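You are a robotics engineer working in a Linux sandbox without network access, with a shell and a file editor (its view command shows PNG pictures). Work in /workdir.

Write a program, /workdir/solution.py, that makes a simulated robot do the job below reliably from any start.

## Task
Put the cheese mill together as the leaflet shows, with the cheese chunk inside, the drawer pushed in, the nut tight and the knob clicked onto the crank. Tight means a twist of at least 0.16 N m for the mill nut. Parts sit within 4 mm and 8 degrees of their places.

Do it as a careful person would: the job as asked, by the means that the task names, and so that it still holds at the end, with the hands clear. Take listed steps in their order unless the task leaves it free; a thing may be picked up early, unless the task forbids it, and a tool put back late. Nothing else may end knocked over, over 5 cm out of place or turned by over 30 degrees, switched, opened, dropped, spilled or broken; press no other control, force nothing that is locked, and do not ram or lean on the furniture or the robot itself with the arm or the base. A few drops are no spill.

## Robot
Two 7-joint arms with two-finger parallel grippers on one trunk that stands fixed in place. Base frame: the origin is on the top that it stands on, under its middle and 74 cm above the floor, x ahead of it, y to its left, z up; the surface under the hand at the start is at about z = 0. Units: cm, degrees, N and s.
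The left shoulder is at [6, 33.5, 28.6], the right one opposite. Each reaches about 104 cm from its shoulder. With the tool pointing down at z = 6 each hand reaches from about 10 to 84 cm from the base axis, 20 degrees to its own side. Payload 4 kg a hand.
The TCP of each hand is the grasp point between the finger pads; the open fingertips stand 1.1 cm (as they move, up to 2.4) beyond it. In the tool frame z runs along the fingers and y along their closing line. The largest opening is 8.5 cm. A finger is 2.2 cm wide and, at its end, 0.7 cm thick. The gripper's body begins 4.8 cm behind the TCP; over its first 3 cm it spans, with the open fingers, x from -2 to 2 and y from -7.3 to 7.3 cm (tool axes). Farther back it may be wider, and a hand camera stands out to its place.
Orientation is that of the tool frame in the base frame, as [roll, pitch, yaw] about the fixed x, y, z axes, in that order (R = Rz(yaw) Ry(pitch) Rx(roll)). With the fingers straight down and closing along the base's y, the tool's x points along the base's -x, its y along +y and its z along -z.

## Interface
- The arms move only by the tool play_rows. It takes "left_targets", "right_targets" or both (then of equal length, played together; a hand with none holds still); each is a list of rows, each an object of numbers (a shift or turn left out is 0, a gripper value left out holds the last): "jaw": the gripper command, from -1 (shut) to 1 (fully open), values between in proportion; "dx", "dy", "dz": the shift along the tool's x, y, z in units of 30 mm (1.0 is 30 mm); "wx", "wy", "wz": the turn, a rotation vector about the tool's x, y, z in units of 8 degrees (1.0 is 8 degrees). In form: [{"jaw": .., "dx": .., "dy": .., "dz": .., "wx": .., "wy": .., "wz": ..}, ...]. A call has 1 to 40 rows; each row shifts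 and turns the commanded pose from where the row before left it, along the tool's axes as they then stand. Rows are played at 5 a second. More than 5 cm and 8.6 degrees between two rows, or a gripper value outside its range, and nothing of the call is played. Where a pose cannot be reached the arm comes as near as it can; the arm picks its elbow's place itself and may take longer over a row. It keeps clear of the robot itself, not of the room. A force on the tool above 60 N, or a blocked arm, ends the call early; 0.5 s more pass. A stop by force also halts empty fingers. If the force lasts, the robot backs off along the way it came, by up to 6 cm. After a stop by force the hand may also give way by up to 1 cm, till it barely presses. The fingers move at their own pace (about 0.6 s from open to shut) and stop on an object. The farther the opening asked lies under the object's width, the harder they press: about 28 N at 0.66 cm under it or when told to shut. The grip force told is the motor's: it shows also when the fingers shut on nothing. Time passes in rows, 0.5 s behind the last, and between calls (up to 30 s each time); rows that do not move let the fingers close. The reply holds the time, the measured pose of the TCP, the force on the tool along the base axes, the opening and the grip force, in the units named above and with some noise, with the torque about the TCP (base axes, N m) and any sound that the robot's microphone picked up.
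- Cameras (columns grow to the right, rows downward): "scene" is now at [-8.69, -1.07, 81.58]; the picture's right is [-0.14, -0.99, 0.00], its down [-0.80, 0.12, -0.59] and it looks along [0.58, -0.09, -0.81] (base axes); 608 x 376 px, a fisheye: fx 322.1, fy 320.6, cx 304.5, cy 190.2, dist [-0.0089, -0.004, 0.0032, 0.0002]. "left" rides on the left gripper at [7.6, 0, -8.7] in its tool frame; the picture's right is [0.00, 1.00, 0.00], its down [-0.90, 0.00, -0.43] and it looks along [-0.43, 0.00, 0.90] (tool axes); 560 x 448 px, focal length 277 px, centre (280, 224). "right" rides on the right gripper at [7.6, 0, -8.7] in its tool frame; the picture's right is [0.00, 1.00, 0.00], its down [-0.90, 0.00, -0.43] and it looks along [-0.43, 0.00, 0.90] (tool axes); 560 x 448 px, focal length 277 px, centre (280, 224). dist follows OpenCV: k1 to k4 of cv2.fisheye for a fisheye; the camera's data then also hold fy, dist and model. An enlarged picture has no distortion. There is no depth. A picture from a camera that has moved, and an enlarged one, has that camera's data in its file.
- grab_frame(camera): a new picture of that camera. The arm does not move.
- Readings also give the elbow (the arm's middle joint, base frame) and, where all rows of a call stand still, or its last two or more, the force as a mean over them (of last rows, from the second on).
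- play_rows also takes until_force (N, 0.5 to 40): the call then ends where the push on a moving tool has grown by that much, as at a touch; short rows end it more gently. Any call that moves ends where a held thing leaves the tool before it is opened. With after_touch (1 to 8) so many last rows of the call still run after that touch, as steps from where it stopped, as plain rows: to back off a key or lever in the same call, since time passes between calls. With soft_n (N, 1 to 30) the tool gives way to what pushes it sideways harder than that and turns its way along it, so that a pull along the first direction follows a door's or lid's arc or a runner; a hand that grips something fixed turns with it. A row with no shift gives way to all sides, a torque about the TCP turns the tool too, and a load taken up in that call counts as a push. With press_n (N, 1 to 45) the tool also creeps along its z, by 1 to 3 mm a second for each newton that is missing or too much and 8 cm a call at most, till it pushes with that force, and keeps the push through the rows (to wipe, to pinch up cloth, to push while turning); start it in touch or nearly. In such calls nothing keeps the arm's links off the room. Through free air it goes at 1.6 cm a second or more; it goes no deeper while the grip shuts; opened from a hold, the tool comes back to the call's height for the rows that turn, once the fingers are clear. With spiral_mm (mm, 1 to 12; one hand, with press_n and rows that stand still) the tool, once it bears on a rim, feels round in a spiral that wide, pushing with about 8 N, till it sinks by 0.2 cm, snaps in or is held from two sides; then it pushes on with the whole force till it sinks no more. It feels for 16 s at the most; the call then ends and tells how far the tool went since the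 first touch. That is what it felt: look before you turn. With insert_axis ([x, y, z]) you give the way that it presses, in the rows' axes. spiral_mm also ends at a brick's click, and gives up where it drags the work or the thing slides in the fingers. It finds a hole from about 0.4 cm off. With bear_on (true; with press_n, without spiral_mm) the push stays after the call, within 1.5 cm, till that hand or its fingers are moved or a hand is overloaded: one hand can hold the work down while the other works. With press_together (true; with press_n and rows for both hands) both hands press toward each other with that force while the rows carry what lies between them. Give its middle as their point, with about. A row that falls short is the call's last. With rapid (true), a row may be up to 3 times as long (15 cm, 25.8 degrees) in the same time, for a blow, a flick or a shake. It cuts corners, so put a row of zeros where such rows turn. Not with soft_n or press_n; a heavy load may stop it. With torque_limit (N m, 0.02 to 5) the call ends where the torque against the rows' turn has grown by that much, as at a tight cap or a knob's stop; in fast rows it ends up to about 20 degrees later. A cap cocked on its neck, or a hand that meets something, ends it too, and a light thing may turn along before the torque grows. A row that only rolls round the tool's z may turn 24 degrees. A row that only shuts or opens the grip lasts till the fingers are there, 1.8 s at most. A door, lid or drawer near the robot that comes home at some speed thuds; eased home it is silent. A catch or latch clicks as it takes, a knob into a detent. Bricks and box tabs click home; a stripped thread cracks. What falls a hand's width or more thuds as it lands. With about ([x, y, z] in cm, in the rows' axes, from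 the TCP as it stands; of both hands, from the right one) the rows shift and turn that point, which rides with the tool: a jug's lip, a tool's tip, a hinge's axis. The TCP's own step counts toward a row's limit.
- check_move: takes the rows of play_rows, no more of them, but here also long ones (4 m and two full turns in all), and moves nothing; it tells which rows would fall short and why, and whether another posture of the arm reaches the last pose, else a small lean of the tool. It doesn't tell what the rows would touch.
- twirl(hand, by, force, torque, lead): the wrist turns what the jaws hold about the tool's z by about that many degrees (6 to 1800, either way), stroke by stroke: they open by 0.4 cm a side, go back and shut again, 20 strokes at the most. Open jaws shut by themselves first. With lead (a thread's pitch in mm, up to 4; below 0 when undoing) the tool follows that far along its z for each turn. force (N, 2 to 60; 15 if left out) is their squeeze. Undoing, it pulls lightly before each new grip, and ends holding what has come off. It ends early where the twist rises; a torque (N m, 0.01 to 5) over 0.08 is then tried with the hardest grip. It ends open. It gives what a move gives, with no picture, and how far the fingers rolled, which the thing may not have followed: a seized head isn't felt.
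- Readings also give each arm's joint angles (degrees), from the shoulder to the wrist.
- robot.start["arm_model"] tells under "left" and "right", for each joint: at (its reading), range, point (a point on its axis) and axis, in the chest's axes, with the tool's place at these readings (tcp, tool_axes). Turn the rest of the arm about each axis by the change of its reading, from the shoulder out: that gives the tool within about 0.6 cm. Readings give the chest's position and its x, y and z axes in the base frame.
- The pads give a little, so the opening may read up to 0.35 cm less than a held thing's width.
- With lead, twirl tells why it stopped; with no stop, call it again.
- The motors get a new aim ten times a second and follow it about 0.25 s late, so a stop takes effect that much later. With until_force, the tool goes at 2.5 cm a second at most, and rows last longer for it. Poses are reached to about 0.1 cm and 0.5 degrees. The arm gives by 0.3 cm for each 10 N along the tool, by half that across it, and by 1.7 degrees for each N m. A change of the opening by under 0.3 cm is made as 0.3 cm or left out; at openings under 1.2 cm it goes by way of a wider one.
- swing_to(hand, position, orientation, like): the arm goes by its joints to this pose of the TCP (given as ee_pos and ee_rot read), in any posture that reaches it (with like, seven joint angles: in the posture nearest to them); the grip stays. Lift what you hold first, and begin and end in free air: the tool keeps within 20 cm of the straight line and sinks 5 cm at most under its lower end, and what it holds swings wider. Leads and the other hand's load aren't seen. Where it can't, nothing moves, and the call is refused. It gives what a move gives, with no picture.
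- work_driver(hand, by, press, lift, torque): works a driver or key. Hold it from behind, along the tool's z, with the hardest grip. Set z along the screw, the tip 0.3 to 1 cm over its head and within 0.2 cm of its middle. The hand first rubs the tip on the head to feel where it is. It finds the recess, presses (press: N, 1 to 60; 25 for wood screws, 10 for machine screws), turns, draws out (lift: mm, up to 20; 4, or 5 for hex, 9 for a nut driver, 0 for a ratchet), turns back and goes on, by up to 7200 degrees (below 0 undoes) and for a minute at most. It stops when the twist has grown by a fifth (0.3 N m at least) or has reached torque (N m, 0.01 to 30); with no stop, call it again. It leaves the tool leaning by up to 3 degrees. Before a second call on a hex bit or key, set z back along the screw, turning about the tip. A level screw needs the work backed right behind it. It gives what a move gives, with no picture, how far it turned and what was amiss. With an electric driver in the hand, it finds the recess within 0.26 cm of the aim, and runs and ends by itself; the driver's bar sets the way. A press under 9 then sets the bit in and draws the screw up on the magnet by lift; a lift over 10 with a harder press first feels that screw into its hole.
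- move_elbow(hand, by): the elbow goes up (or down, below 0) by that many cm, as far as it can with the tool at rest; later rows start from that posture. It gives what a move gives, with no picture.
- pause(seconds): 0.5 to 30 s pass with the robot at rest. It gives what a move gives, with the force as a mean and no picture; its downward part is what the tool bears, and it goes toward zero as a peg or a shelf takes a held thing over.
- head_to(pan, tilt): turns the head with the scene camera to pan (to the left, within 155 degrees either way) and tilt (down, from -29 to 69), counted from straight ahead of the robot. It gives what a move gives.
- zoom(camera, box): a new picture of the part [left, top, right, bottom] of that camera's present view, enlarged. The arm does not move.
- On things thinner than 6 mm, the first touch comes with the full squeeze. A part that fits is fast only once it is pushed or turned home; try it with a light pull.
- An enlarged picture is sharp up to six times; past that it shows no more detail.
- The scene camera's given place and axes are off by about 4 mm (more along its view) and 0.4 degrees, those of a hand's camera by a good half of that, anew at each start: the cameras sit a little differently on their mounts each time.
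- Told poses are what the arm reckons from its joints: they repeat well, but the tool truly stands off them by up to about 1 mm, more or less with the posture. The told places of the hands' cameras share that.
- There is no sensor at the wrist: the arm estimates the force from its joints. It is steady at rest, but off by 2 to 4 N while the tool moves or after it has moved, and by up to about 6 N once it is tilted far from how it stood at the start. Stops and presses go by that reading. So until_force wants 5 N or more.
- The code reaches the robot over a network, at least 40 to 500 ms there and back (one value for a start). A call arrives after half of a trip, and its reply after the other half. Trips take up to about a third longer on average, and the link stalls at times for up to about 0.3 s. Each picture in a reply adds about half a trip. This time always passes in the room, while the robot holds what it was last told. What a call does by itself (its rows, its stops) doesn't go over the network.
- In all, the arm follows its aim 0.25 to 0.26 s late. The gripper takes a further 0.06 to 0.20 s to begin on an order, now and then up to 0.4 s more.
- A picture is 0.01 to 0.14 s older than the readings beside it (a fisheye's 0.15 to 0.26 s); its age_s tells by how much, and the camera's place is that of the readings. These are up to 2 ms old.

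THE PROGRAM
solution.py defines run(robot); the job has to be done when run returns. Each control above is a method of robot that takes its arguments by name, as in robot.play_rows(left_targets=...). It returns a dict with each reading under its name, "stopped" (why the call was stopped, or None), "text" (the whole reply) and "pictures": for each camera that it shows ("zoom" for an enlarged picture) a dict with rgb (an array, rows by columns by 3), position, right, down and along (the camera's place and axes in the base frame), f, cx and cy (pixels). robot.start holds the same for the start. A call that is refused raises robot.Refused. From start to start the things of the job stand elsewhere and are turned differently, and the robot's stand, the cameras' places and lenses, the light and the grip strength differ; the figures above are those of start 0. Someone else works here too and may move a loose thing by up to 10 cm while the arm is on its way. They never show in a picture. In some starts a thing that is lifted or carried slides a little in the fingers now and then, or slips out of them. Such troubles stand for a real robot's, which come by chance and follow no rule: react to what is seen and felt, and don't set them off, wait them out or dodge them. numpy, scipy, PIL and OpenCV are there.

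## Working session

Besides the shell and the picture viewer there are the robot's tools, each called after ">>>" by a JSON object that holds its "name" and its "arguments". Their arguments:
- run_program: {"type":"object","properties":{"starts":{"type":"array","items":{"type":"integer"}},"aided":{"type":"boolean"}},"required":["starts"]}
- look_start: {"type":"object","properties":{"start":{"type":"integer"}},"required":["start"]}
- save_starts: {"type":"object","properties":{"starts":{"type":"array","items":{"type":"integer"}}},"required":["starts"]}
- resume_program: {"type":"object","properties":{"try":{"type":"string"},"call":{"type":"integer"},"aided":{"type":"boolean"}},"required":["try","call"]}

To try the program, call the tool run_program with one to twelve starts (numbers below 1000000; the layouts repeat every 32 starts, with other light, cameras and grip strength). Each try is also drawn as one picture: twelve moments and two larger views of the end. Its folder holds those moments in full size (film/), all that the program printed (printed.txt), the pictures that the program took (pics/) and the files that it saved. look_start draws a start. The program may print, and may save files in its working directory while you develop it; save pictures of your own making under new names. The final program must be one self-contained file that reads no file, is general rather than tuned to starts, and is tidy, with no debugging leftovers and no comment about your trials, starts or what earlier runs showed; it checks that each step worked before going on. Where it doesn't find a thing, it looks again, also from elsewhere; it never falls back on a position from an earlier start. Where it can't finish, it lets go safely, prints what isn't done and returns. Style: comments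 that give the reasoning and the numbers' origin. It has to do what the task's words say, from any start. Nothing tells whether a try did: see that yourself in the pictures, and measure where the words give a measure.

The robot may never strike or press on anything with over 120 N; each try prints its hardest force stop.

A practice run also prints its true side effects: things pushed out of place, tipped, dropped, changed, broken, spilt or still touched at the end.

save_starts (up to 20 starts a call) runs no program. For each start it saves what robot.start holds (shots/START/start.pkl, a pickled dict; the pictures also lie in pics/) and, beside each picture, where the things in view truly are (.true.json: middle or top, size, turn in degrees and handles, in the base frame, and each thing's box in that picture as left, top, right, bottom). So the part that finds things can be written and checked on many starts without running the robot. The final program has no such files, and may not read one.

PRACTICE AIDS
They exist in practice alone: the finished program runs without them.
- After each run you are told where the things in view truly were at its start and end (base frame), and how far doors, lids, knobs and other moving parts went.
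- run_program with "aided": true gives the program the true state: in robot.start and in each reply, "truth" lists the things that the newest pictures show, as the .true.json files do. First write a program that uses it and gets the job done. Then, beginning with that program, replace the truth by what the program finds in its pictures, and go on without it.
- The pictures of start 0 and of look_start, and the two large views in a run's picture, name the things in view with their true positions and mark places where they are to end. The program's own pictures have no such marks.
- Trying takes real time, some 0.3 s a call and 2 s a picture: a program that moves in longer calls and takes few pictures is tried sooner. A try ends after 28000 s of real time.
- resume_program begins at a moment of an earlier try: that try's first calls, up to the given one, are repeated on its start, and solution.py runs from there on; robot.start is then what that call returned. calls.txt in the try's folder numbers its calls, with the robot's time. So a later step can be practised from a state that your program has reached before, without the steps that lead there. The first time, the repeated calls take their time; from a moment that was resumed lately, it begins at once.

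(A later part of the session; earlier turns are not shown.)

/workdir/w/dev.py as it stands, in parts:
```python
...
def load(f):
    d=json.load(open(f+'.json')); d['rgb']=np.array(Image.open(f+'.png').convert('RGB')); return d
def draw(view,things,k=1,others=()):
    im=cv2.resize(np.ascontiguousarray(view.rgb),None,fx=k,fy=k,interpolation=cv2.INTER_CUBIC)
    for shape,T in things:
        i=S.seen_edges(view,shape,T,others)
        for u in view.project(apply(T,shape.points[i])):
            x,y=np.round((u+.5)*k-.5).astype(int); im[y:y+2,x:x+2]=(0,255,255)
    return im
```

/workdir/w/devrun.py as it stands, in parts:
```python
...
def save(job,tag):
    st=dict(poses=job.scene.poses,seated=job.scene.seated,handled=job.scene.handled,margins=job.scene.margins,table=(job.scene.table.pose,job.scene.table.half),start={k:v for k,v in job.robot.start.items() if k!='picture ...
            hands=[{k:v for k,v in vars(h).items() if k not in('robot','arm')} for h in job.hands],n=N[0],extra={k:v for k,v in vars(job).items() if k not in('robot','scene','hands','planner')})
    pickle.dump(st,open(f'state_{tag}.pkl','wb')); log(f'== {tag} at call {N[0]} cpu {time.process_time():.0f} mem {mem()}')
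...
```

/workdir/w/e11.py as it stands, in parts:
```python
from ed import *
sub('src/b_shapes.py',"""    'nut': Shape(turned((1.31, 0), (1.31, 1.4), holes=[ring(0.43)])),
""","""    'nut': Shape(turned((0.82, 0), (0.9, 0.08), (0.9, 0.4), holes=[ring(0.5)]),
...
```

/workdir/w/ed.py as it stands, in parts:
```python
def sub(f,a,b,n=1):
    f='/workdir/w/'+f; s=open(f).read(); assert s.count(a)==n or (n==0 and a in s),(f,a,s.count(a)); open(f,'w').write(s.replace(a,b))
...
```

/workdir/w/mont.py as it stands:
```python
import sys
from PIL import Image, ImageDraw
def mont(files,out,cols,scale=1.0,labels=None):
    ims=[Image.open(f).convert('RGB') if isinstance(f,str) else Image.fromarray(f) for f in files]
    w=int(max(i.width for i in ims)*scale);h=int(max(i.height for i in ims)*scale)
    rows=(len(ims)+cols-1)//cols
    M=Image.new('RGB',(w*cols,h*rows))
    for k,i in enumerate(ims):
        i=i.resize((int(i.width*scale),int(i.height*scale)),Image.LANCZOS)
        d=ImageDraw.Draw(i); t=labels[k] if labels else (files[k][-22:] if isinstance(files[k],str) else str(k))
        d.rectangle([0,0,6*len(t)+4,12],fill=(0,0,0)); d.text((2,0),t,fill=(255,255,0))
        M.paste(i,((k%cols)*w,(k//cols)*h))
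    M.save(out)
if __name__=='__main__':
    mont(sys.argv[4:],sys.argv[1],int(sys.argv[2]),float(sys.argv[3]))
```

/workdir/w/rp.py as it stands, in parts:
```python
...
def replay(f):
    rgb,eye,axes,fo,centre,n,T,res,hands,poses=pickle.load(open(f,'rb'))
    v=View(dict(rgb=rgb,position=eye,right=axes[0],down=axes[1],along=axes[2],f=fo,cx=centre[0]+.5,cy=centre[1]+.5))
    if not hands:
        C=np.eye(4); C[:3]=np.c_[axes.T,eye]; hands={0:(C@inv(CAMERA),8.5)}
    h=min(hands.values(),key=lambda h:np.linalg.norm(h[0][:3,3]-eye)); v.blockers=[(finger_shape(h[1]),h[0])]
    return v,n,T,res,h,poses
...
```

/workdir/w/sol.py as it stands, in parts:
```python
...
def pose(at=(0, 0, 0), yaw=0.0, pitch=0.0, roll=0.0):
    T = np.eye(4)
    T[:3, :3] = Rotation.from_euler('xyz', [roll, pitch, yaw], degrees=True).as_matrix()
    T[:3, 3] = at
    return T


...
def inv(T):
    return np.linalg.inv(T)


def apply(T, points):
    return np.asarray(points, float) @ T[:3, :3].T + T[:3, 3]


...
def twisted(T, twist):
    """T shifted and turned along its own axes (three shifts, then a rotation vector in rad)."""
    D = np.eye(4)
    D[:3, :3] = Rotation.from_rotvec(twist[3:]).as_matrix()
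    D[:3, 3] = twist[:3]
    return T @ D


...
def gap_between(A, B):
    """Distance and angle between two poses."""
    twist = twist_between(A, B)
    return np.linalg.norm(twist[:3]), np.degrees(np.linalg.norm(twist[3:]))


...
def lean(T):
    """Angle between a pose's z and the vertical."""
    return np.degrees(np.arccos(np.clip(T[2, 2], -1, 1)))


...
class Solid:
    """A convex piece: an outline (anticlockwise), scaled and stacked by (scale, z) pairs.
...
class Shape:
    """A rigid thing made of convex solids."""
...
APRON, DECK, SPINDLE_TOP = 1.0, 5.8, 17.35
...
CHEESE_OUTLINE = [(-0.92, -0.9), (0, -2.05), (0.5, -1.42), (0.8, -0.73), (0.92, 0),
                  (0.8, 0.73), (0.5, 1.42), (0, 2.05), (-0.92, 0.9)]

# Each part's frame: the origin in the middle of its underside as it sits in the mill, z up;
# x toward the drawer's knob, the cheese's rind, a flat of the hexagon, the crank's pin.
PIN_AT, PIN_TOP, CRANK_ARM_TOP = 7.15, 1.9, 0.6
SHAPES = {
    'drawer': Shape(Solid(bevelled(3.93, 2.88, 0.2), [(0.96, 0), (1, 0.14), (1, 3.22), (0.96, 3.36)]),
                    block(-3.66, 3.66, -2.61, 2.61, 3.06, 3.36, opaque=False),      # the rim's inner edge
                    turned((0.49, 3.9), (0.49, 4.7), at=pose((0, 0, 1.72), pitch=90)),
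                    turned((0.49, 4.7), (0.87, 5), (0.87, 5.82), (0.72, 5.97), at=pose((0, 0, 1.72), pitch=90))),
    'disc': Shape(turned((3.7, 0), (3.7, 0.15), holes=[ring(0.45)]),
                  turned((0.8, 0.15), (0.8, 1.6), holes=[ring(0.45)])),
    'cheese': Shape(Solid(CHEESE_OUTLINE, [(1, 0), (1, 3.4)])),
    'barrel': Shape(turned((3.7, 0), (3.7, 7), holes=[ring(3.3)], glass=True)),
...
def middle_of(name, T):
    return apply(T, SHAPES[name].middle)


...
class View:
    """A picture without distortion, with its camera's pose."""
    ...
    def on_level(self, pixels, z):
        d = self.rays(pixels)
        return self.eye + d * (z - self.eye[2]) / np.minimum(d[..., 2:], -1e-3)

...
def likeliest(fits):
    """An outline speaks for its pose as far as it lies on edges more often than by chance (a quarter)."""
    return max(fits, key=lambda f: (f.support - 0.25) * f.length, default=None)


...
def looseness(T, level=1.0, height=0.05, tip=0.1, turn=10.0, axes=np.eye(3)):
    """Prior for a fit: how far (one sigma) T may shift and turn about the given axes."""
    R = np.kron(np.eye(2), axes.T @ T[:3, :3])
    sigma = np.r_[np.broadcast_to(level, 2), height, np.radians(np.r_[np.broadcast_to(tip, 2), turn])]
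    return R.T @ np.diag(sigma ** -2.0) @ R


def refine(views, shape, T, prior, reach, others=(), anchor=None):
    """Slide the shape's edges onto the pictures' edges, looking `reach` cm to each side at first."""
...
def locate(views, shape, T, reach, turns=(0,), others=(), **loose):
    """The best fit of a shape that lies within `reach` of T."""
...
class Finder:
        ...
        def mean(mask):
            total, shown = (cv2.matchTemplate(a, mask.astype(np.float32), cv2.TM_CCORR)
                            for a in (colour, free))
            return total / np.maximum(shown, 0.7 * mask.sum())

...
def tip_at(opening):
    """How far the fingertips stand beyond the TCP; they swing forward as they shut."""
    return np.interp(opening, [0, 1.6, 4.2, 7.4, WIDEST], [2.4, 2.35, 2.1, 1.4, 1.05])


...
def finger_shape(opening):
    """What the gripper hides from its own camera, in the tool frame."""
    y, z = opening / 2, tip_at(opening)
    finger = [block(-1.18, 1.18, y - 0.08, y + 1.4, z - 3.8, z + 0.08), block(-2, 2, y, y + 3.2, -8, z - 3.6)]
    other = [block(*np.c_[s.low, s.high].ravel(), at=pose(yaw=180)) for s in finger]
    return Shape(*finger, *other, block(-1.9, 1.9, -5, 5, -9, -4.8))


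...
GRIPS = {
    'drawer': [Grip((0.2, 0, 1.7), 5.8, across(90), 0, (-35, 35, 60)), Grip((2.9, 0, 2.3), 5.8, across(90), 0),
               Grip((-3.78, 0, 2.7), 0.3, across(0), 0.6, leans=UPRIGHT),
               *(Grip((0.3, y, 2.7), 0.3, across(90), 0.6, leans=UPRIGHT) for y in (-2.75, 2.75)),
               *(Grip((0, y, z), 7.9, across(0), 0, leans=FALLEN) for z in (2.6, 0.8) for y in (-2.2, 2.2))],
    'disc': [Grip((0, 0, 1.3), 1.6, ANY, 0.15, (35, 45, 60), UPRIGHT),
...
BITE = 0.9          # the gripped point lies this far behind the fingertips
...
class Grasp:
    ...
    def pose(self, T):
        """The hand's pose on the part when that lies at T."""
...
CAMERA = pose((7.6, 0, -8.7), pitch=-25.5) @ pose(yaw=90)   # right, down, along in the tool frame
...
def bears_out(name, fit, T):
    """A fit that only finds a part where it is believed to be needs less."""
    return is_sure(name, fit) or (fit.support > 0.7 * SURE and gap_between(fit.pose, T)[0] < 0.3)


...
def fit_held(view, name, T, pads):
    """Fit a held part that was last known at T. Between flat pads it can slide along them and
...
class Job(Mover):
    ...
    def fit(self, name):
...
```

View /tmp/m.png

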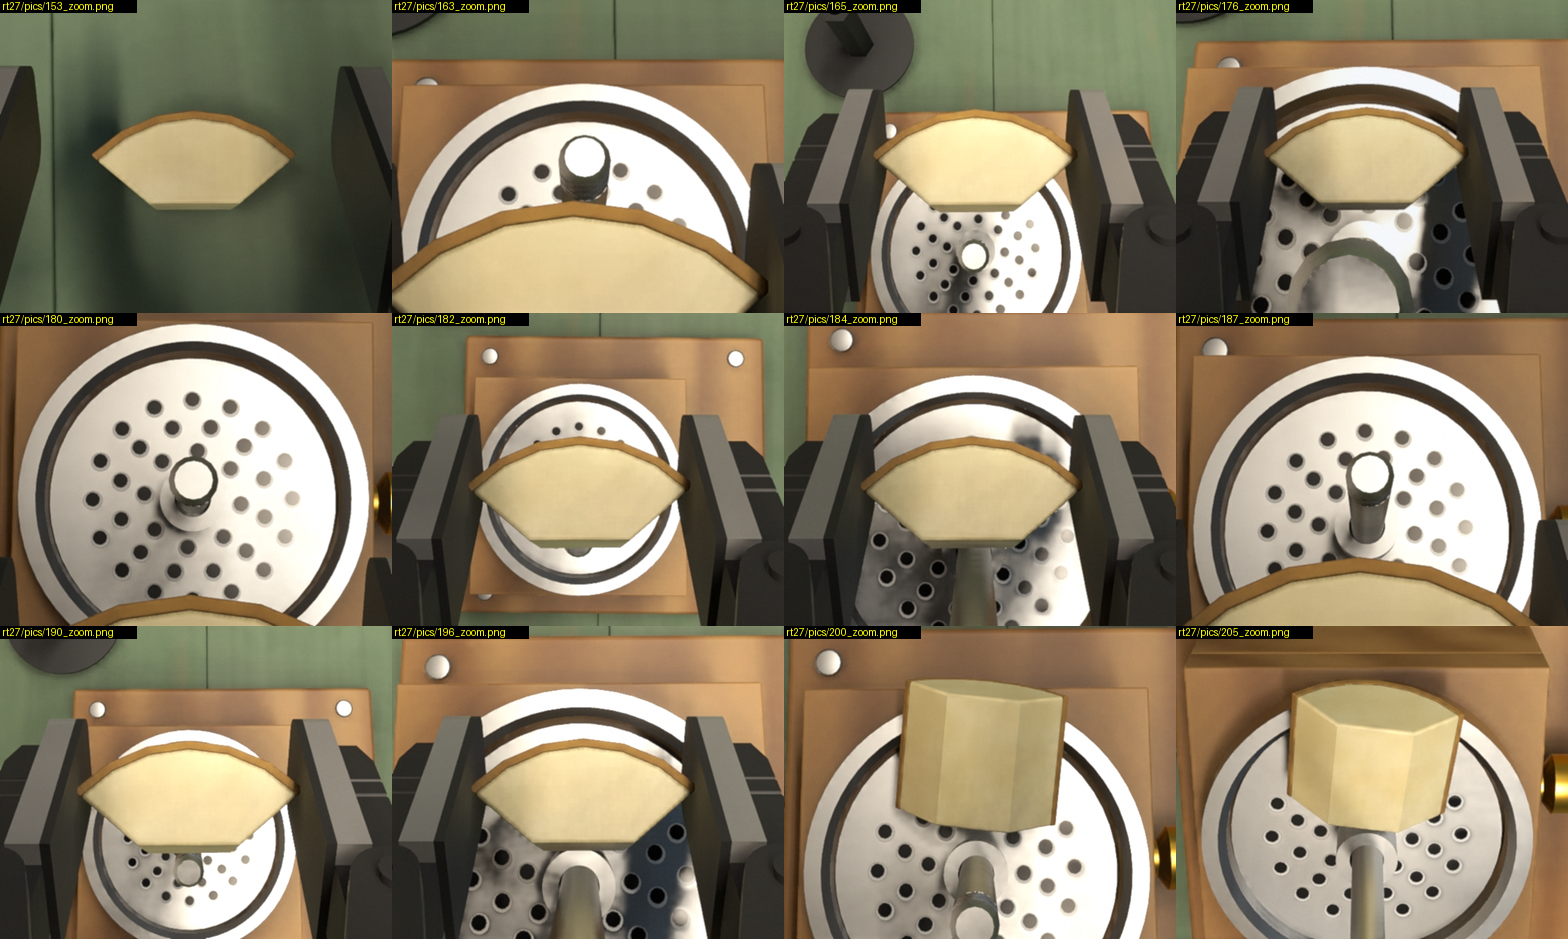

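```bash
cd /workdir && cat > w/t64.py <<'E'
from dev import *
D='/workdir/runs/054_start27/pics/'
def V(n):
    v=View(load(D+n)); cam=np.eye(4); cam[:3,:3]=v.axes.T; cam[:3,3]=v.eye; v.hand=cam@inv(CAMERA); v.blockers=[(finger_shape(3.95),v.hand)]; return v
def ps(T): return f"{T[:3,3]} {Rotation.from_matrix(T[:3,:3]).as_euler('xyz',degrees=True)}"
sh=SHAPES['cheese']
v=V('153_zoom'); v.blockers=[]
p=v.on_level(v.size/2,3.4); fit=likeliest(locate([v],sh,pose((*p[:2],0),y),1,(0,-6,6)) for y in (90,-90)); print('table',ps(fit.pose),fit.support)
g=Grasp('cheese',GRIPS['cheese'][0],None,45,0)
E=None
for line in GRIPS['cheese'][0].lines:
    g.line=line; G=g.pose(fit.pose)
    if gap_between(G,v.hand)[1]<20: E=G
H=inv(E)@fit.pose; print('in hand',ps(H))
mill=pose((32.95,-11.9,0),0)
ims=[]
for n in ['165','176','182','184','190','196']:
    v=V(n+'_zoom'); T=v.hand@H
    pads=v.hand@pose((0,0,tip_at(3.95)-BITE),roll=90)
    still=refine([v],sh,T,looseness(T,level=0.1,height=0.05,tip=0.5,turn=3),0.25)
    f=fit_held(v,'cheese',T,pads)
    print(n,'still',round(still.support,2),'best',round(f.support,2),ps(f.pose),'lean',round(lean(f.pose),1),'moved',(f.pose-T)[:3,3],round(gap_between(f.pose,T)[1],1))
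    ims.append(draw(v,[(sh,f.pose)]))
    if bears_out('cheese',f,T): H=inv(v.hand)@f.pose
Image.fromarray(np.vstack([np.hstack(ims[:3]),np.hstack(ims[3:])])).save('/tmp/m.png')
E
python3 w/t64.py
```

```text
table [35.27 31.68 -0.03] [-0.    0.03 85.92] 0.9229335186288057
in hand [-1.96  0.    3.16] [180.   -45.03   0.  ]
165 still 0.31 best 0.95 [ 32.9  -11.98  18.37] [ -0.62  -2.61 -90.14] lean 2.7 moved [ 0.04  0.03 -0.37] 2.6
176 still 0.8 best 0.8 [ 32.93 -11.98   5.68] [ -0.66  -2.71 -90.01] lean 2.8 moved [ 0.    0.01 -0.  ] 0.1
182 still 0.93 best 0.93 [ 32.94 -11.32  19.58] [ -0.78  12.06 -89.21] lean 12.1 moved [ 0.01 -0.   -0.  ] 0.1
184 still 0.94 best 0.94 [ 33.02 -11.32   8.9 ] [ -0.62  11.83 -89.98] lean 11.8 moved [-0.  0.  0.] 0.1
190 still 0.9 best 0.9 [ 33.   -11.63  19.57] [ -0.86   5.36 -90.15] lean 5.4 moved [-0.    0.   -0.01] 0.2
196 still 1.0 best 1.0 [ 32.88 -11.6    6.94] [ -0.87   5.41 -90.07] lean 5.5 moved [-0.  0. -0.] 0.1
```

View /tmp/m.png

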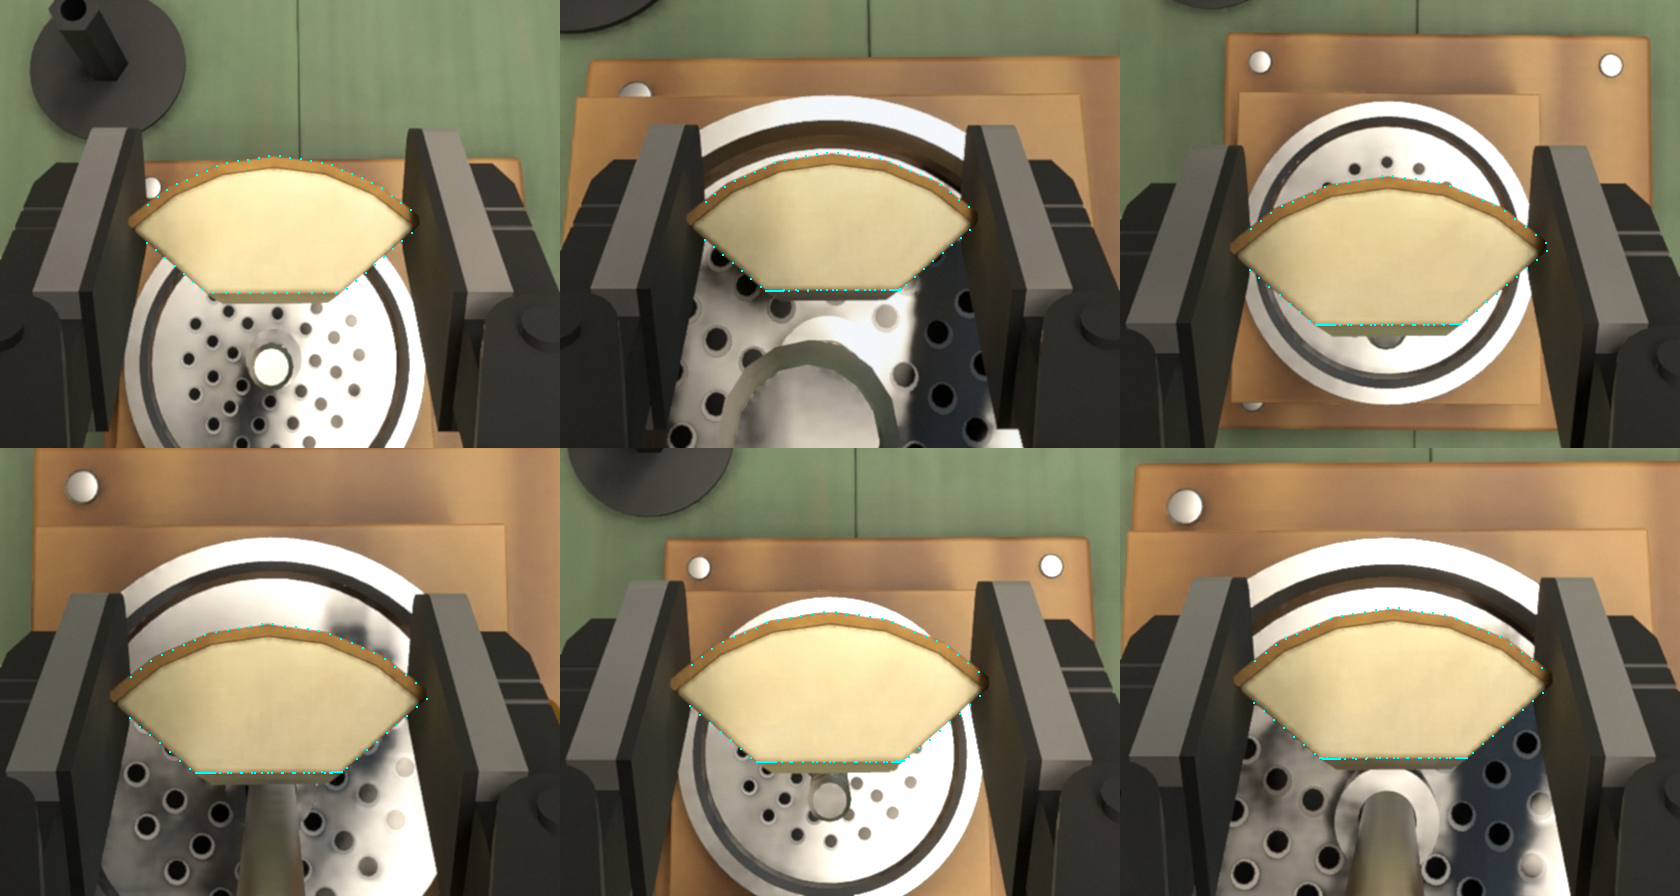

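```bash
cd /workdir && cat w/rp.py; ls runs/*/fit*_see_load_cheese.jpg | wc -l; cat >> w/t64.py <<'E'
print('--- the pose that the hand\'s own moves imply: upright at the entry height in 182')
v=V('182_zoom'); H2=inv(v.hand)@pose((32.95,-11.95,SPINDLE_TOP+1.4),-90)
ims=[]
for n in ['165','176','182','184','190','196']:
    v=V(n+'_zoom'); T=v.hand@H2
    f=refine([v],sh,T,looseness(T,level=0.2,height=0.05,tip=0.5,turn=3),0.25); print(n,round(f.support,2),ps(f.pose))
    ims.append(draw(v,[(sh,f.pose)]))
Image.fromarray(np.vstack([np.hstack(ims[:3]),np.hstack(ims[3:])])).save('/tmp/m.png')
E
python3 w/t64.py | tail -7
```

```text
from dev import *
def replay(f):
    rgb,eye,axes,fo,centre,n,T,res,hands,poses=pickle.load(open(f,'rb'))
    v=View(dict(rgb=rgb,position=eye,right=axes[0],down=axes[1],along=axes[2],f=fo,cx=centre[0]+.5,cy=centre[1]+.5))
    if not hands:
        C=np.eye(4); C[:3]=np.c_[axes.T,eye]; hands={0:(C@inv(CAMERA),8.5)}
    h=min(hands.values(),key=lambda h:np.linalg.norm(h[0][:3,3]-eye)); v.blockers=[(finger_shape(h[1]),h[0])]
    return v,n,T,res,h,poses
def ps(T): return str(T[:3,3])+str(Rotation.from_matrix(T[:3,:3]).as_euler('xyz',degrees=True).round(1))
233
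--- the pose that the hand's own moves imply: upright at the entry height in 182
165 0.66 [ 32.93 -12.68  17.7 ] [  0.41 -14.79 -90.98]
176 0.54 [ 32.94 -12.8    5.04] [  0.42 -14.84 -93.53]
182 0.8 [ 32.96 -11.83  18.74] [ -0.06  -0.   -88.64]
184 0.51 [ 33.   -11.87   8.07] [  0.11  -0.35 -89.13]
190 0.56 [ 32.98 -12.4   18.82] [  0.    -7.04 -92.15]
196 0.38 [ 32.8  -12.33   6.2 ] [  0.03  -6.72 -90.67]
```

View /tmp/m.png

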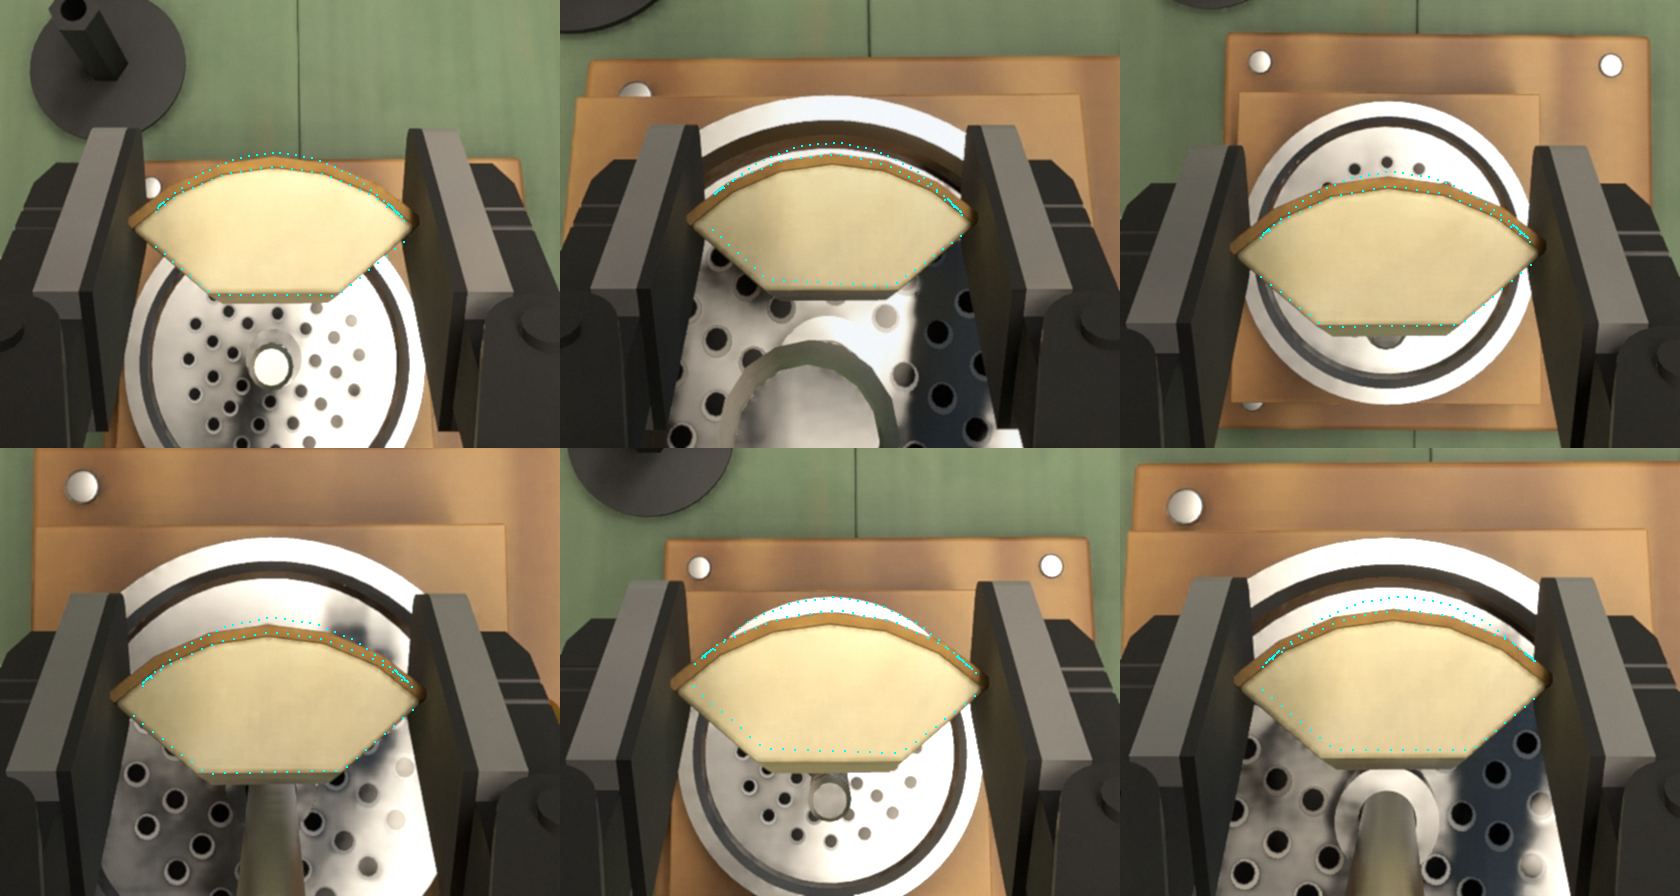

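```bash
cd /workdir && cd w && cp sol.py sol_054.py && python3 - <<'E'
from ed import *
sub('src/b_shapes.py',"""                  (0.8, 0.73), (0.5, 1.42), (0, 2.05), (-0.92, 0.9)]
""","""                  (0.8, 0.73), (0.5, 1.42), (0, 2.05), (-0.92, 0.9)]
# The pale face inside the rind. Without this edge, the rind would pass for the side of a tipped chunk.
CHEESE_FACE = [(-0.92, -0.9), (-0.1, -1.92), (0.37, -1.35), (0.65, -0.69), (0.75, 0),
               (0.65, 0.69), (0.37, 1.35), (-0.1, 1.92), (-0.92, 0.9)]
""")
sub('src/b_shapes.py',"Shape(Solid(CHEESE_OUTLINE, [(1, 0), (1, 3.4)])),","Shape(Solid(CHEESE_OUTLINE, [(1, 0), (1, 3.4)], holes=[CHEESE_FACE])),")
E
sh build.sh; cat > t65.py <<'E'
from rp import *
import glob,sol_054 as O
fs=[f for f in sorted(glob.glob('/workdir/runs/0[3-5]*/fit*_see_load_cheese.jpg'))]
out=[]
for f in fs:
    try: v,n,T,res,h,poses=replay(f.split('_see')[0]+'.pkl')
    except Exception as e: continue
    pads=h[0]@pose((0,0,tip_at(h[1])-BITE),roll=90)
    a=O.fit_held(v,'cheese',T,pads); b=fit_held(v,'cheese',T,pads)
    st=refine([v],SHAPES['cheese'],T,looseness(T,level=0.1,height=0.05,tip=0.5,turn=3),0.25)
    d=lambda p:(middle_of('cheese',p.pose)-middle_of('cheese',T))
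    out.append((f,a.support,b.support,st.support,d(a),d(b),lean(a.pose),lean(b.pose),lean(T)))
    if max(np.linalg.norm(d(a)),np.linalg.norm(d(b)))>.15 or abs(lean(a.pose)-lean(T))>2 or abs(lean(b.pose)-lean(T))>2 or b.support<.7:
        print(f[14:38],f'old {a.support:.2f} {d(a)} lean {lean(a.pose):.0f} | new {b.support:.2f} (still {st.support:.2f}) {d(b)} lean {lean(b.pose):.0f} | was {lean(T):.0f}')
print(len(out),np.median([o[1] for o in out]),np.median([o[2] for o in out]))
E
time python3 t65.py | tail -70
```

```text
031_start12/fit053_see_l old 0.95 [-0.01  0.06 -0.03] lean 1 | new 0.96 (still 0.86) [-0.01  0.03 -0.15] lean 0 | was 0
031_start19/fit030_see_l old 0.96 [ 0.03 -0.05 -0.16] lean 0 | new 0.96 (still 0.84) [ 0.04 -0.05 -0.21] lean 1 | was 0
031_start3/fit039_see_lo old 0.94 [ 0.06  0.22 -0.08] lean 2 | new 0.97 (still 0.97) [ 0.04  0.16 -0.06] lean 0 | was 0
032_start35/fit043_see_l old 0.87 [-0.03  0.12 -0.03] lean 1 | new 0.99 (still 0.88) [-0.02  0.07 -0.19] lean 0 | was 0
032_start42/fit047_see_l old 0.97 [ 0.03  0.02 -0.18] lean 0 | new 0.97 (still 0.83) [ 0.02  0.01 -0.23] lean 0 | was 0
032_start47/fit031_see_l old 0.91 [-0.31 -0.05 -0.22] lean 3 | new 0.96 (still 0.87) [-0.2  -0.05 -0.17] lean 0 | was 0
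032_start47/fit032_see_l old 0.94 [-0.02 -0.01  0.05] lean 0 | new 0.96 (still 0.83) [ 0.1  -0.01  0.1 ] lean 3 | was 0
033_start33/fit049_see_l old 0.52 [ 0.03  0.04 -0.01] lean 0 | new 0.56 (still 0.56) [ 0.03  0.04 -0.01] lean 0 | was 0
033_start33/fit060_see_l old 0.58 [ 0.02  0.01 -0.01] lean 0 | new 0.62 (still 0.62) [ 0.02  0.01 -0.02] lean 0 | was 0
033_start33/fit062_see_l old 0.98 [0.01 0.14 0.13] lean 1 | new 0.93 (still 0.71) [-0.03  0.42  0.82] lean 1 | was 0
033_start33/fit063_see_l old 0.64 [-0.02 -0.06  0.  ] lean 0 | new 0.50 (still 0.50) [-0.02 -0.06  0.  ] lean 0 | was 0
033_start41/fit068_see_l old 0.57 [-0.04  0.    0.01] lean 0 | new 0.59 (still 0.59) [-0.04  0.    0.  ] lean 0 | was 0
033_start42/fit039_see_l old 0.86 [ 0.07  0.05 -0.03] lean 0 | new 0.98 (still 0.85) [ 0.02  0.03 -0.23] lean 0 | was 0
033_start42/fit047_see_l old 0.64 [ 0.02  0.02 -0.04] lean 0 | new 0.65 (still 0.65) [ 0.02  0.02 -0.06] lean 0 | was 0
033_start42/fit055_see_l old 0.85 [ 0.01  0.   -0.03] lean 1 | new 0.97 (still 0.85) [-0.04 -0.   -0.22] lean 0 | was 0
033_start42/fit056_see_l old 0.59 [ 0.03 -0.   -0.01] lean 0 | new 0.61 (still 0.61) [ 0.03 -0.   -0.03] lean 0 | was 0
033_start49/fit059_see_l old 0.69 [ 0.01 -0.   -0.02] lean 0 | new 0.69 (still 0.69) [ 0.01 -0.   -0.03] lean 0 | was 0
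037_start37/fit045_see_l old 0.63 [-0.   -0.03 -0.  ] lean 0 | new 0.64 (still 0.64) [-0.   -0.04 -0.01] lean 0 | was 0
037_start39/fit039_see_l old 0.66 [ 0.03 -0.02 -0.  ] lean 1 | new 0.66 (still 0.66) [ 0.03 -0.02 -0.01] lean 1 | was 0
037_start42/fit045_see_l old 0.98 [-0.    0.02 -0.22] lean 0 | new 0.98 (still 0.76) [-0.01  0.01 -0.26] lean 0 | was 0
037_start42/fit059_see_l old 0.87 [-0.02  0.01 -0.02] lean 0 | new 0.97 (still 0.87) [-0.07  0.01 -0.19] lean 0 | was 0
037_start42/fit060_see_l old 0.63 [ 0.01 -0.   -0.02] lean 0 | new 0.63 (still 0.63) [ 0.01 -0.   -0.04] lean 0 | was 0
037_start50/fit046_see_l old 0.92 [ 0.01  0.13 -0.22] lean 0 | new 0.90 (still 0.77) [ 0.01  0.14 -0.24] lean 0 | was 0
037_start50/fit053_see_l old 1.00 [ 0.11  0.03 -0.15] lean 1 | new 1.00 (still 0.91) [ 0.12  0.03 -0.19] lean 1 | was 0
038_start47/fit031_see_l old 0.98 [ 0.03 -0.15 -0.18] lean 0 | new 0.97 (still 0.83) [ 0.03 -0.16 -0.19] lean 0 | was 0
039_start64/fit054_see_l old 0.59 [ 0.03 -0.05  0.  ] lean 0 | new 0.58 (still 0.58) [ 0.04 -0.05 -0.02] lean 0 | was 0
039_start65/fit036_see_l old 0.93 [-0.05 -0.06 -0.13] lean 0 | new 0.93 (still 0.76) [-0.05 -0.04 -0.1 ] lean 1 | was 0
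039_start65/fit037_see_l old 0.63 [-0.01  0.03 -0.  ] lean 0 | new 0.61 (still 0.61) [-0.01  0.03 -0.02] lean 0 | was 0
039_start66/fit037_see_l old 0.66 [-0.03 -0.02  0.  ] lean 0 | new 0.67 (still 0.67) [-0.03 -0.02 -0.01] lean 0 | was 0
039_start68/fit042_see_l old 0.65 [-0.01  0.01 -0.03] lean 0 | new 0.69 (still 0.69) [-0.01  0.01 -0.05] lean 0 | was 0
039_start75/fit045_see_l old 0.91 [ 0.14  0.09 -0.04] lean 0 | new 0.95 (still 0.95) [ 0.13  0.09 -0.06] lean 1 | was 0
039_start75/fit046_see_l old 0.60 [-0.01 -0.05 -0.02] lean 0 | new 0.65 (still 0.65) [-0.02 -0.05 -0.04] lean 0 | was 0
040_start67/fit045_see_l old 0.97 [ 0.    0.22 -0.07] lean 0 | new 0.97 (still 0.97) [ 0.01  0.21 -0.07] lean 0 | was 0
040_start69/fit057_see_l old 0.67 [-0.   -0.   -0.02] lean 0 | new 0.69 (still 0.69) [-0.   -0.01 -0.03] lean 0 | was 0
040_start70/fit053_see_l old 0.61 [-0.    0.01 -0.01] lean 0 | new 0.60 (still 0.60) [-0.    0.   -0.02] lean 0 | was 0
040_start71/fit033_see_l old 0.66 [ 0.03  0.03 -0.03] lean 0 | new 0.69 (still 0.69) [ 0.03  0.03 -0.04] lean 1 | was 0
040_start72/fit046_see_l old 0.56 [ 0.01  0.01 -0.01] lean 0 | new 0.58 (still 0.58) [ 0.01  0.   -0.03] lean 0 | was 0
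041_start74/fit032_see_l old 0.98 [-0.01 -0.03 -0.14] lean 0 | new 0.98 (still 0.90) [-0.02 -0.04 -0.17] lean 0 | was 0
041_start74/fit040_see_l old 0.69 [-0.04 -0.02 -0.01] lean 0 | new 0.69 (still 0.69) [-0.04 -0.02 -0.03] lean 0 | was 0
041_start77/fit031_see_l old 0.94 [-0.02 -0.12 -0.14] lean 0 | new 0.94 (still 0.94) [ 0.01 -0.09 -0.09] lean 0 | was 0
041_start77/fit039_see_l old 0.64 [-0.01 -0.03 -0.01] lean 0 | new 0.65 (still 0.65) [-0.01 -0.03 -0.03] lean 0 | was 0
041_start78/fit018_see_l old 0.92 [ 0.09  0.01 -0.14] lean 0 | new 0.96 (still 0.86) [ 0.11  0.01 -0.19] lean 0 | was 0
045_start101/fit069_see_ old 0.63 [-0.09 -0.02 -0.03] lean 0 | new 0.67 (still 0.67) [-0.09 -0.03 -0.04] lean 0 | was 0
045_start143/fit075_see_ old 0.59 [ 0.    0.   -0.04] lean 0 | new 0.58 (still 0.58) [ 0.   -0.   -0.05] lean 0 | was 0
045_start79/fit073_see_l old 0.80 [ 0.15  0.01 -0.06] lean 1 | new 0.91 (still 0.68) [ 0.04 -0.01 -0.02] lean 1 | was 0
045_start79/fit080_see_l old 0.68 [ 0.05 -0.01 -0.03] lean 0 | new 0.68 (still 0.68) [ 0.05 -0.02 -0.04] lean 0 | was 0
045_start82/fit067_see_l old 0.96 [-0.09  0.03 -0.16] lean 0 | new 0.98 (still 0.84) [-0.11  0.04 -0.2 ] lean 0 | was 0
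045_start82/fit073_see_l old 0.66 [-0.02 -0.01 -0.02] lean 0 | new 0.66 (still 0.66) [-0.02 -0.01 -0.04] lean 0 | was 0
045_start82/fit075_see_l old 0.99 [-0.11  0.02 -0.08] lean 2 | new 0.98 (still 0.62) [0.17 0.01 0.57] lean 3 | was 0
045_start82/fit076_see_l old 0.66 [-0.    0.01 -0.01] lean 0 | new 0.53 (still 0.53) [-0.01  0.01 -0.01] lean 0 | was 0
045_start83/fit049_see_l old 0.96 [ 0.04 -0.01 -0.11] lean 0 | new 0.99 (still 0.86) [ 0.05 -0.01 -0.16] lean 0 | was 0
050_start117/fit046_see_ old 0.95 [ 0.07 -0.02 -0.13] lean 1 | new 0.94 (still 0.94) [ 0.08  0.01 -0.07] lean 1 | was 0
050_start117/fit047_see_ old 0.65 [-0.04 -0.04  0.02] lean 0 | new 0.63 (still 0.63) [-0.04 -0.04  0.02] lean 0 | was 0
050_start21/fit044_see_l old 0.65 [ 0.02  0.05 -0.02] lean 0 | new 0.63 (still 0.63) [ 0.02  0.05 -0.03] lean 0 | was 0
050_start53/fit039_see_l old 0.98 [-0.02 -0.03 -0.1 ] lean 1 | new 0.99 (still 0.88) [-0.02 -0.04 -0.14] lean 0 | was 0
050_start53/fit040_see_l old 0.59 [0.01 0.01 0.01] lean 0 | new 0.60 (still 0.60) [ 0.01  0.01 -0.  ] lean 0 | was 0
050_start54/fit038_see_l old 0.66 [-0.03  0.02 -0.01] lean 0 | new 0.64 (still 0.64) [-0.03  0.01 -0.01] lean 0 | was 0
050_start55/fit046_see_l old 0.92 [-0.06  0.13 -0.03] lean 0 | new 0.99 (still 0.90) [-0.07  0.12 -0.09] lean 0 | was 0
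050_start55/fit047_see_l old 0.59 [-0.02 -0.02 -0.02] lean 0 | new 0.59 (still 0.59) [-0.02 -0.03 -0.03] lean 0 | was 0
050_start85/fit043_see_l old 0.55 [-0.05  0.02 -0.03] lean 0 | new 0.56 (still 0.56) [-0.06  0.02 -0.04] lean 0 | was 0
129 0.9282420613270758 0.9450950399532297
real	0m36.050s
user	0m34.898s
sys	0m1.296s
```

```bash
cd /workdir/w && cat > t66.py <<'E'
from rp import *
import sol_054 as O
ims=[]
for f in sys.argv[1:]:
    v,n,T,res,h,poses=replay('/workdir/runs/'+f+'.pkl')
    pads=h[0]@pose((0,0,tip_at(h[1])-BITE),roll=90)
    b=fit_held(v,'cheese',T,pads); print(f,ps(h[0]),ps(T),ps(b.pose),b.support,b.seen)
    ims.append(np.vstack([draw(v,[(SHAPES[n],res)]),draw(v,[(SHAPES[n],b.pose)])]))
Image.fromarray(np.hstack(ims)).save('/tmp/m.png')
E
python3 t66.py 050_start85/fit043 033_start33/fit062 045_start82/fit075
```

```text
050_start85/fit043 [23.   -2.48  9.72][-179.8  -20.5   89.8] [22.96 -2.03  6.01][ -0.1  -0.2 -90. ] [22.9  -2.    5.97][ -0.1  -0.1 -89.9] 0.562897470233927 0.8983957219251847
033_start33/fit062 [32.95  3.11 23.12][-179.3   -9.7   98.6] [32.98  2.99 18.72][ -0.2  -0.4 -89.8] [32.93  3.38 19.53][ -0.6  -1.1 -89.4] 0.9325522028317007 0.8288770053476744
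045_start82/fit075 [58.13 -3.02 23.05][-179.9   -7.4   -0.4] [58.   -3.   18.81][ -0.2   0.1 179.8] [58.08 -3.   19.39][ -0.2  -3.1 179.9] 0.976568275935718 0.8181818181819059
```

View /tmp/m.png

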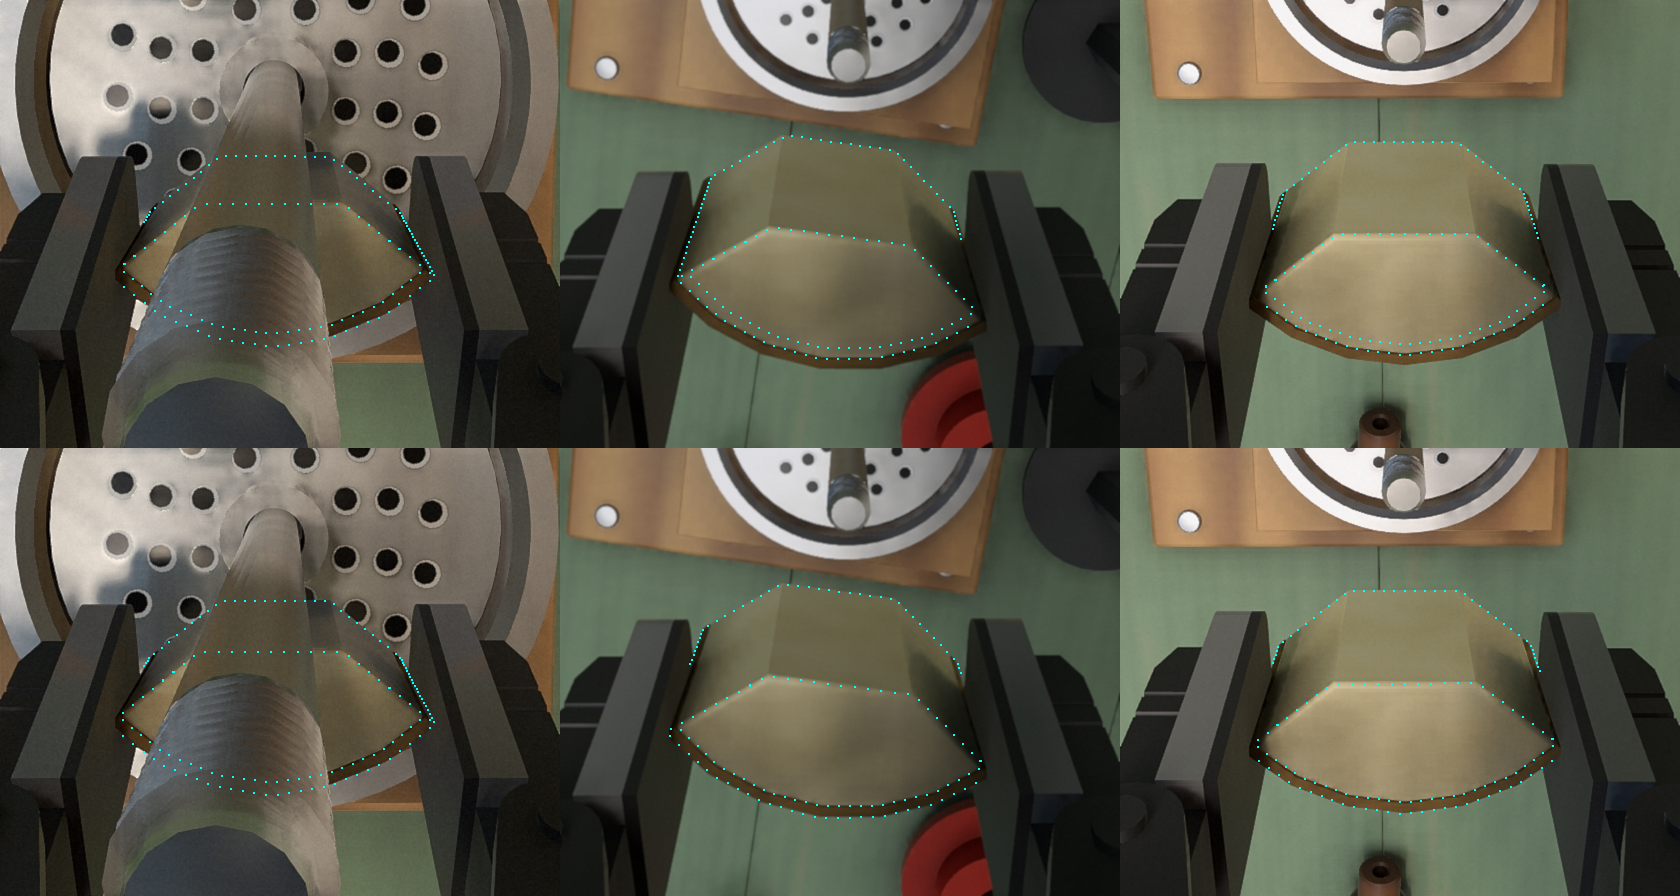

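```bash
cd /workdir/w && cat opt.py | head -40; cat > t67.py <<'E'
from rp import *
import glob
fs=[f for f in sorted(glob.glob('/workdir/runs/0[4-5]*/fit*_inspect_cheese.jpg'))]
data=[]
for f in fs:
    try: v,n,T,res,h,poses=replay(f.split('_insp')[0]+'.pkl')
    except Exception as e: continue
    if lean(res)<5 and abs(res[2,3])<.3: data.append((v,res))
print(len(data))
def test(sh):
    r=[refine([v],sh,T,looseness(T,height=.5),0.15) for v,T in data]
    r2=[refine([v],sh,T,looseness(T,height=.02),0.15) for v,T in data]
    return np.round(np.percentile([f.pose[2,3] for f in r],[10,50,90]),2),round(np.mean([f.support for f in r2]),3)
print(test(SHAPES['cheese']))
for s in (0.99,0.98):
  for hh in (3.4,3.35):
    print(s,hh,test(Shape(Solid(np.array(CHEESE_OUTLINE)*s,[(1,0),(1,hh)],holes=[np.array(CHEESE_FACE)*s]))))
E
time python3 t67.py | tail
```

```text
from rp import *
import glob,re,os
def collect(name,pat,runs='0*',minsup=0):
    out=[]
    for j in sorted(glob.glob(f'/workdir/runs/{runs}/fit*_{name}.jpg')):
        if re.search(pat,os.path.basename(j)):
            f=os.path.dirname(j)+'/'+os.path.basename(j).split('_')[0]+'.pkl'
            if os.path.exists(f): out.append((j[14:],)+replay(f))
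    return out
def descend(mk,p,steps,data,rounds=3,loose=None):
    """data: list of [view,T,others]"""
    def score(p,keep=False):
        sh=mk(**p); F=[refine([v],sh,T,looseness(T,**(loose or dict(height=.03))),0.15,o) for v,T,o in data]
        if keep:
            for d,f in zip(data,F): d[1]=f.pose
        return np.mean([f.support for f in F]),F
    best,_=score(p,True)
    for r in range(rounds):
        for k,s in steps.items():
            for d in (s,-s):
                ok=False
                while True:
                    q=dict(p); q[k]=round(p[k]+d/(1+(r==rounds-1)),3); sc,_=score(q)
                    if sc>best+.001: best,p,ok=sc,q,True
                    else: break
                if ok: break
        best,F=score(p,True); print(round(best,3),p,flush=True)
    print(np.array([f.support for f in F])); return p
def each(name,pat,runs='0*'):
    for j in sorted(glob.glob(f'/workdir/runs/{runs}/fit*_{name}.jpg')):
        if re.search(pat,os.path.basename(j)):
            f=os.path.dirname(j)+'/'+os.path.basename(j).split('_')[0]+'.pkl'
            if os.path.exists(f): yield (j[14:],)+replay(f)
70
(array([-0.06,  0.03,  0.16]), np.float64(0.902))
0.99 3.4 (array([0.04, 0.23, 0.39]), np.float64(0.814))
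0.99 3.35 (array([0.1 , 0.29, 0.44]), np.float64(0.788))
0.98 3.4 (array([0.16, 0.44, 0.61]), np.float64(0.732))
0.98 3.35 (array([0.22, 0.49, 0.67]), np.float64(0.695))
real	0m8.762s
user	0m7.625s
sys	0m1.142s
```

```bash
cd /workdir && cat >> w/t64.py <<'E'
print('--- from starts all round the true pose')
rng=np.random.default_rng(0)
v=V('153_zoom'); H0=inv(E)@fit.pose@pose((0,0,-.2))
for n in ['165','176','182','184','190','196']:
    v=V(n+'_zoom'); T=v.hand@H0; pads=v.hand@pose((0,0,tip_at(3.95)-BITE),roll=90); o=[]
    for U in [v.hand@H2]+[twisted(T,np.r_[rng.normal(size=3)*[.1,.1,.3],rng.normal(size=3)*.02]) for _ in range(5)]:
        f=fit_held(v,'cheese',U,pads); d=inv(T)@f.pose
        o.append(f'{f.support:.2f} z{apply(d,(0,0,1.7))[2]-1.7:+.2f} t{np.degrees(np.arcsin(d[0,2])):+.0f}')
    print(n,' | '.join(o))
E
python3 w/t64.py | tail -7
```

```text
--- from starts all round the true pose
165 0.95 z-0.30 t-2 | 0.94 z-0.31 t-7 | 0.96 z-0.22 t-3 | 0.94 z-0.24 t+0 | 0.94 z-0.25 t-2 | 0.96 z-0.22 t-3
176 0.96 z-0.24 t-2 | 0.96 z-0.24 t-5 | 0.86 z-0.05 t-8 | 0.96 z-0.25 t-4 | 0.95 z-0.25 t-6 | 0.96 z-0.23 t-2
182 0.96 z-0.21 t-11 | 0.81 z-0.08 t+9 | 0.84 z+0.11 t-1 | 0.90 z-0.31 t-7 | 0.88 z-0.09 t+0 | 0.95 z-0.14 t+1
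184 0.96 z-0.23 t-9 | 0.97 z-0.22 t-2 | 0.94 z-0.25 t-6 | 0.96 z-0.24 t-7 | 0.95 z-0.18 t+0 | 0.94 z-0.17 t-12
190 0.93 z-0.22 t-8 | 0.95 z-0.24 t-5 | 0.95 z-0.21 t-2 | 0.97 z-0.24 t-3 | 0.94 z-0.23 t-5 | 0.95 z-0.23 t-6
196 1.00 z-0.24 t-8 | 0.98 z-0.22 t+1 | 1.00 z-0.21 t-10 | 0.96 z-0.25 t-6 | 0.98 z-0.23 t-10 | 0.99 z-0.24 t-8
```

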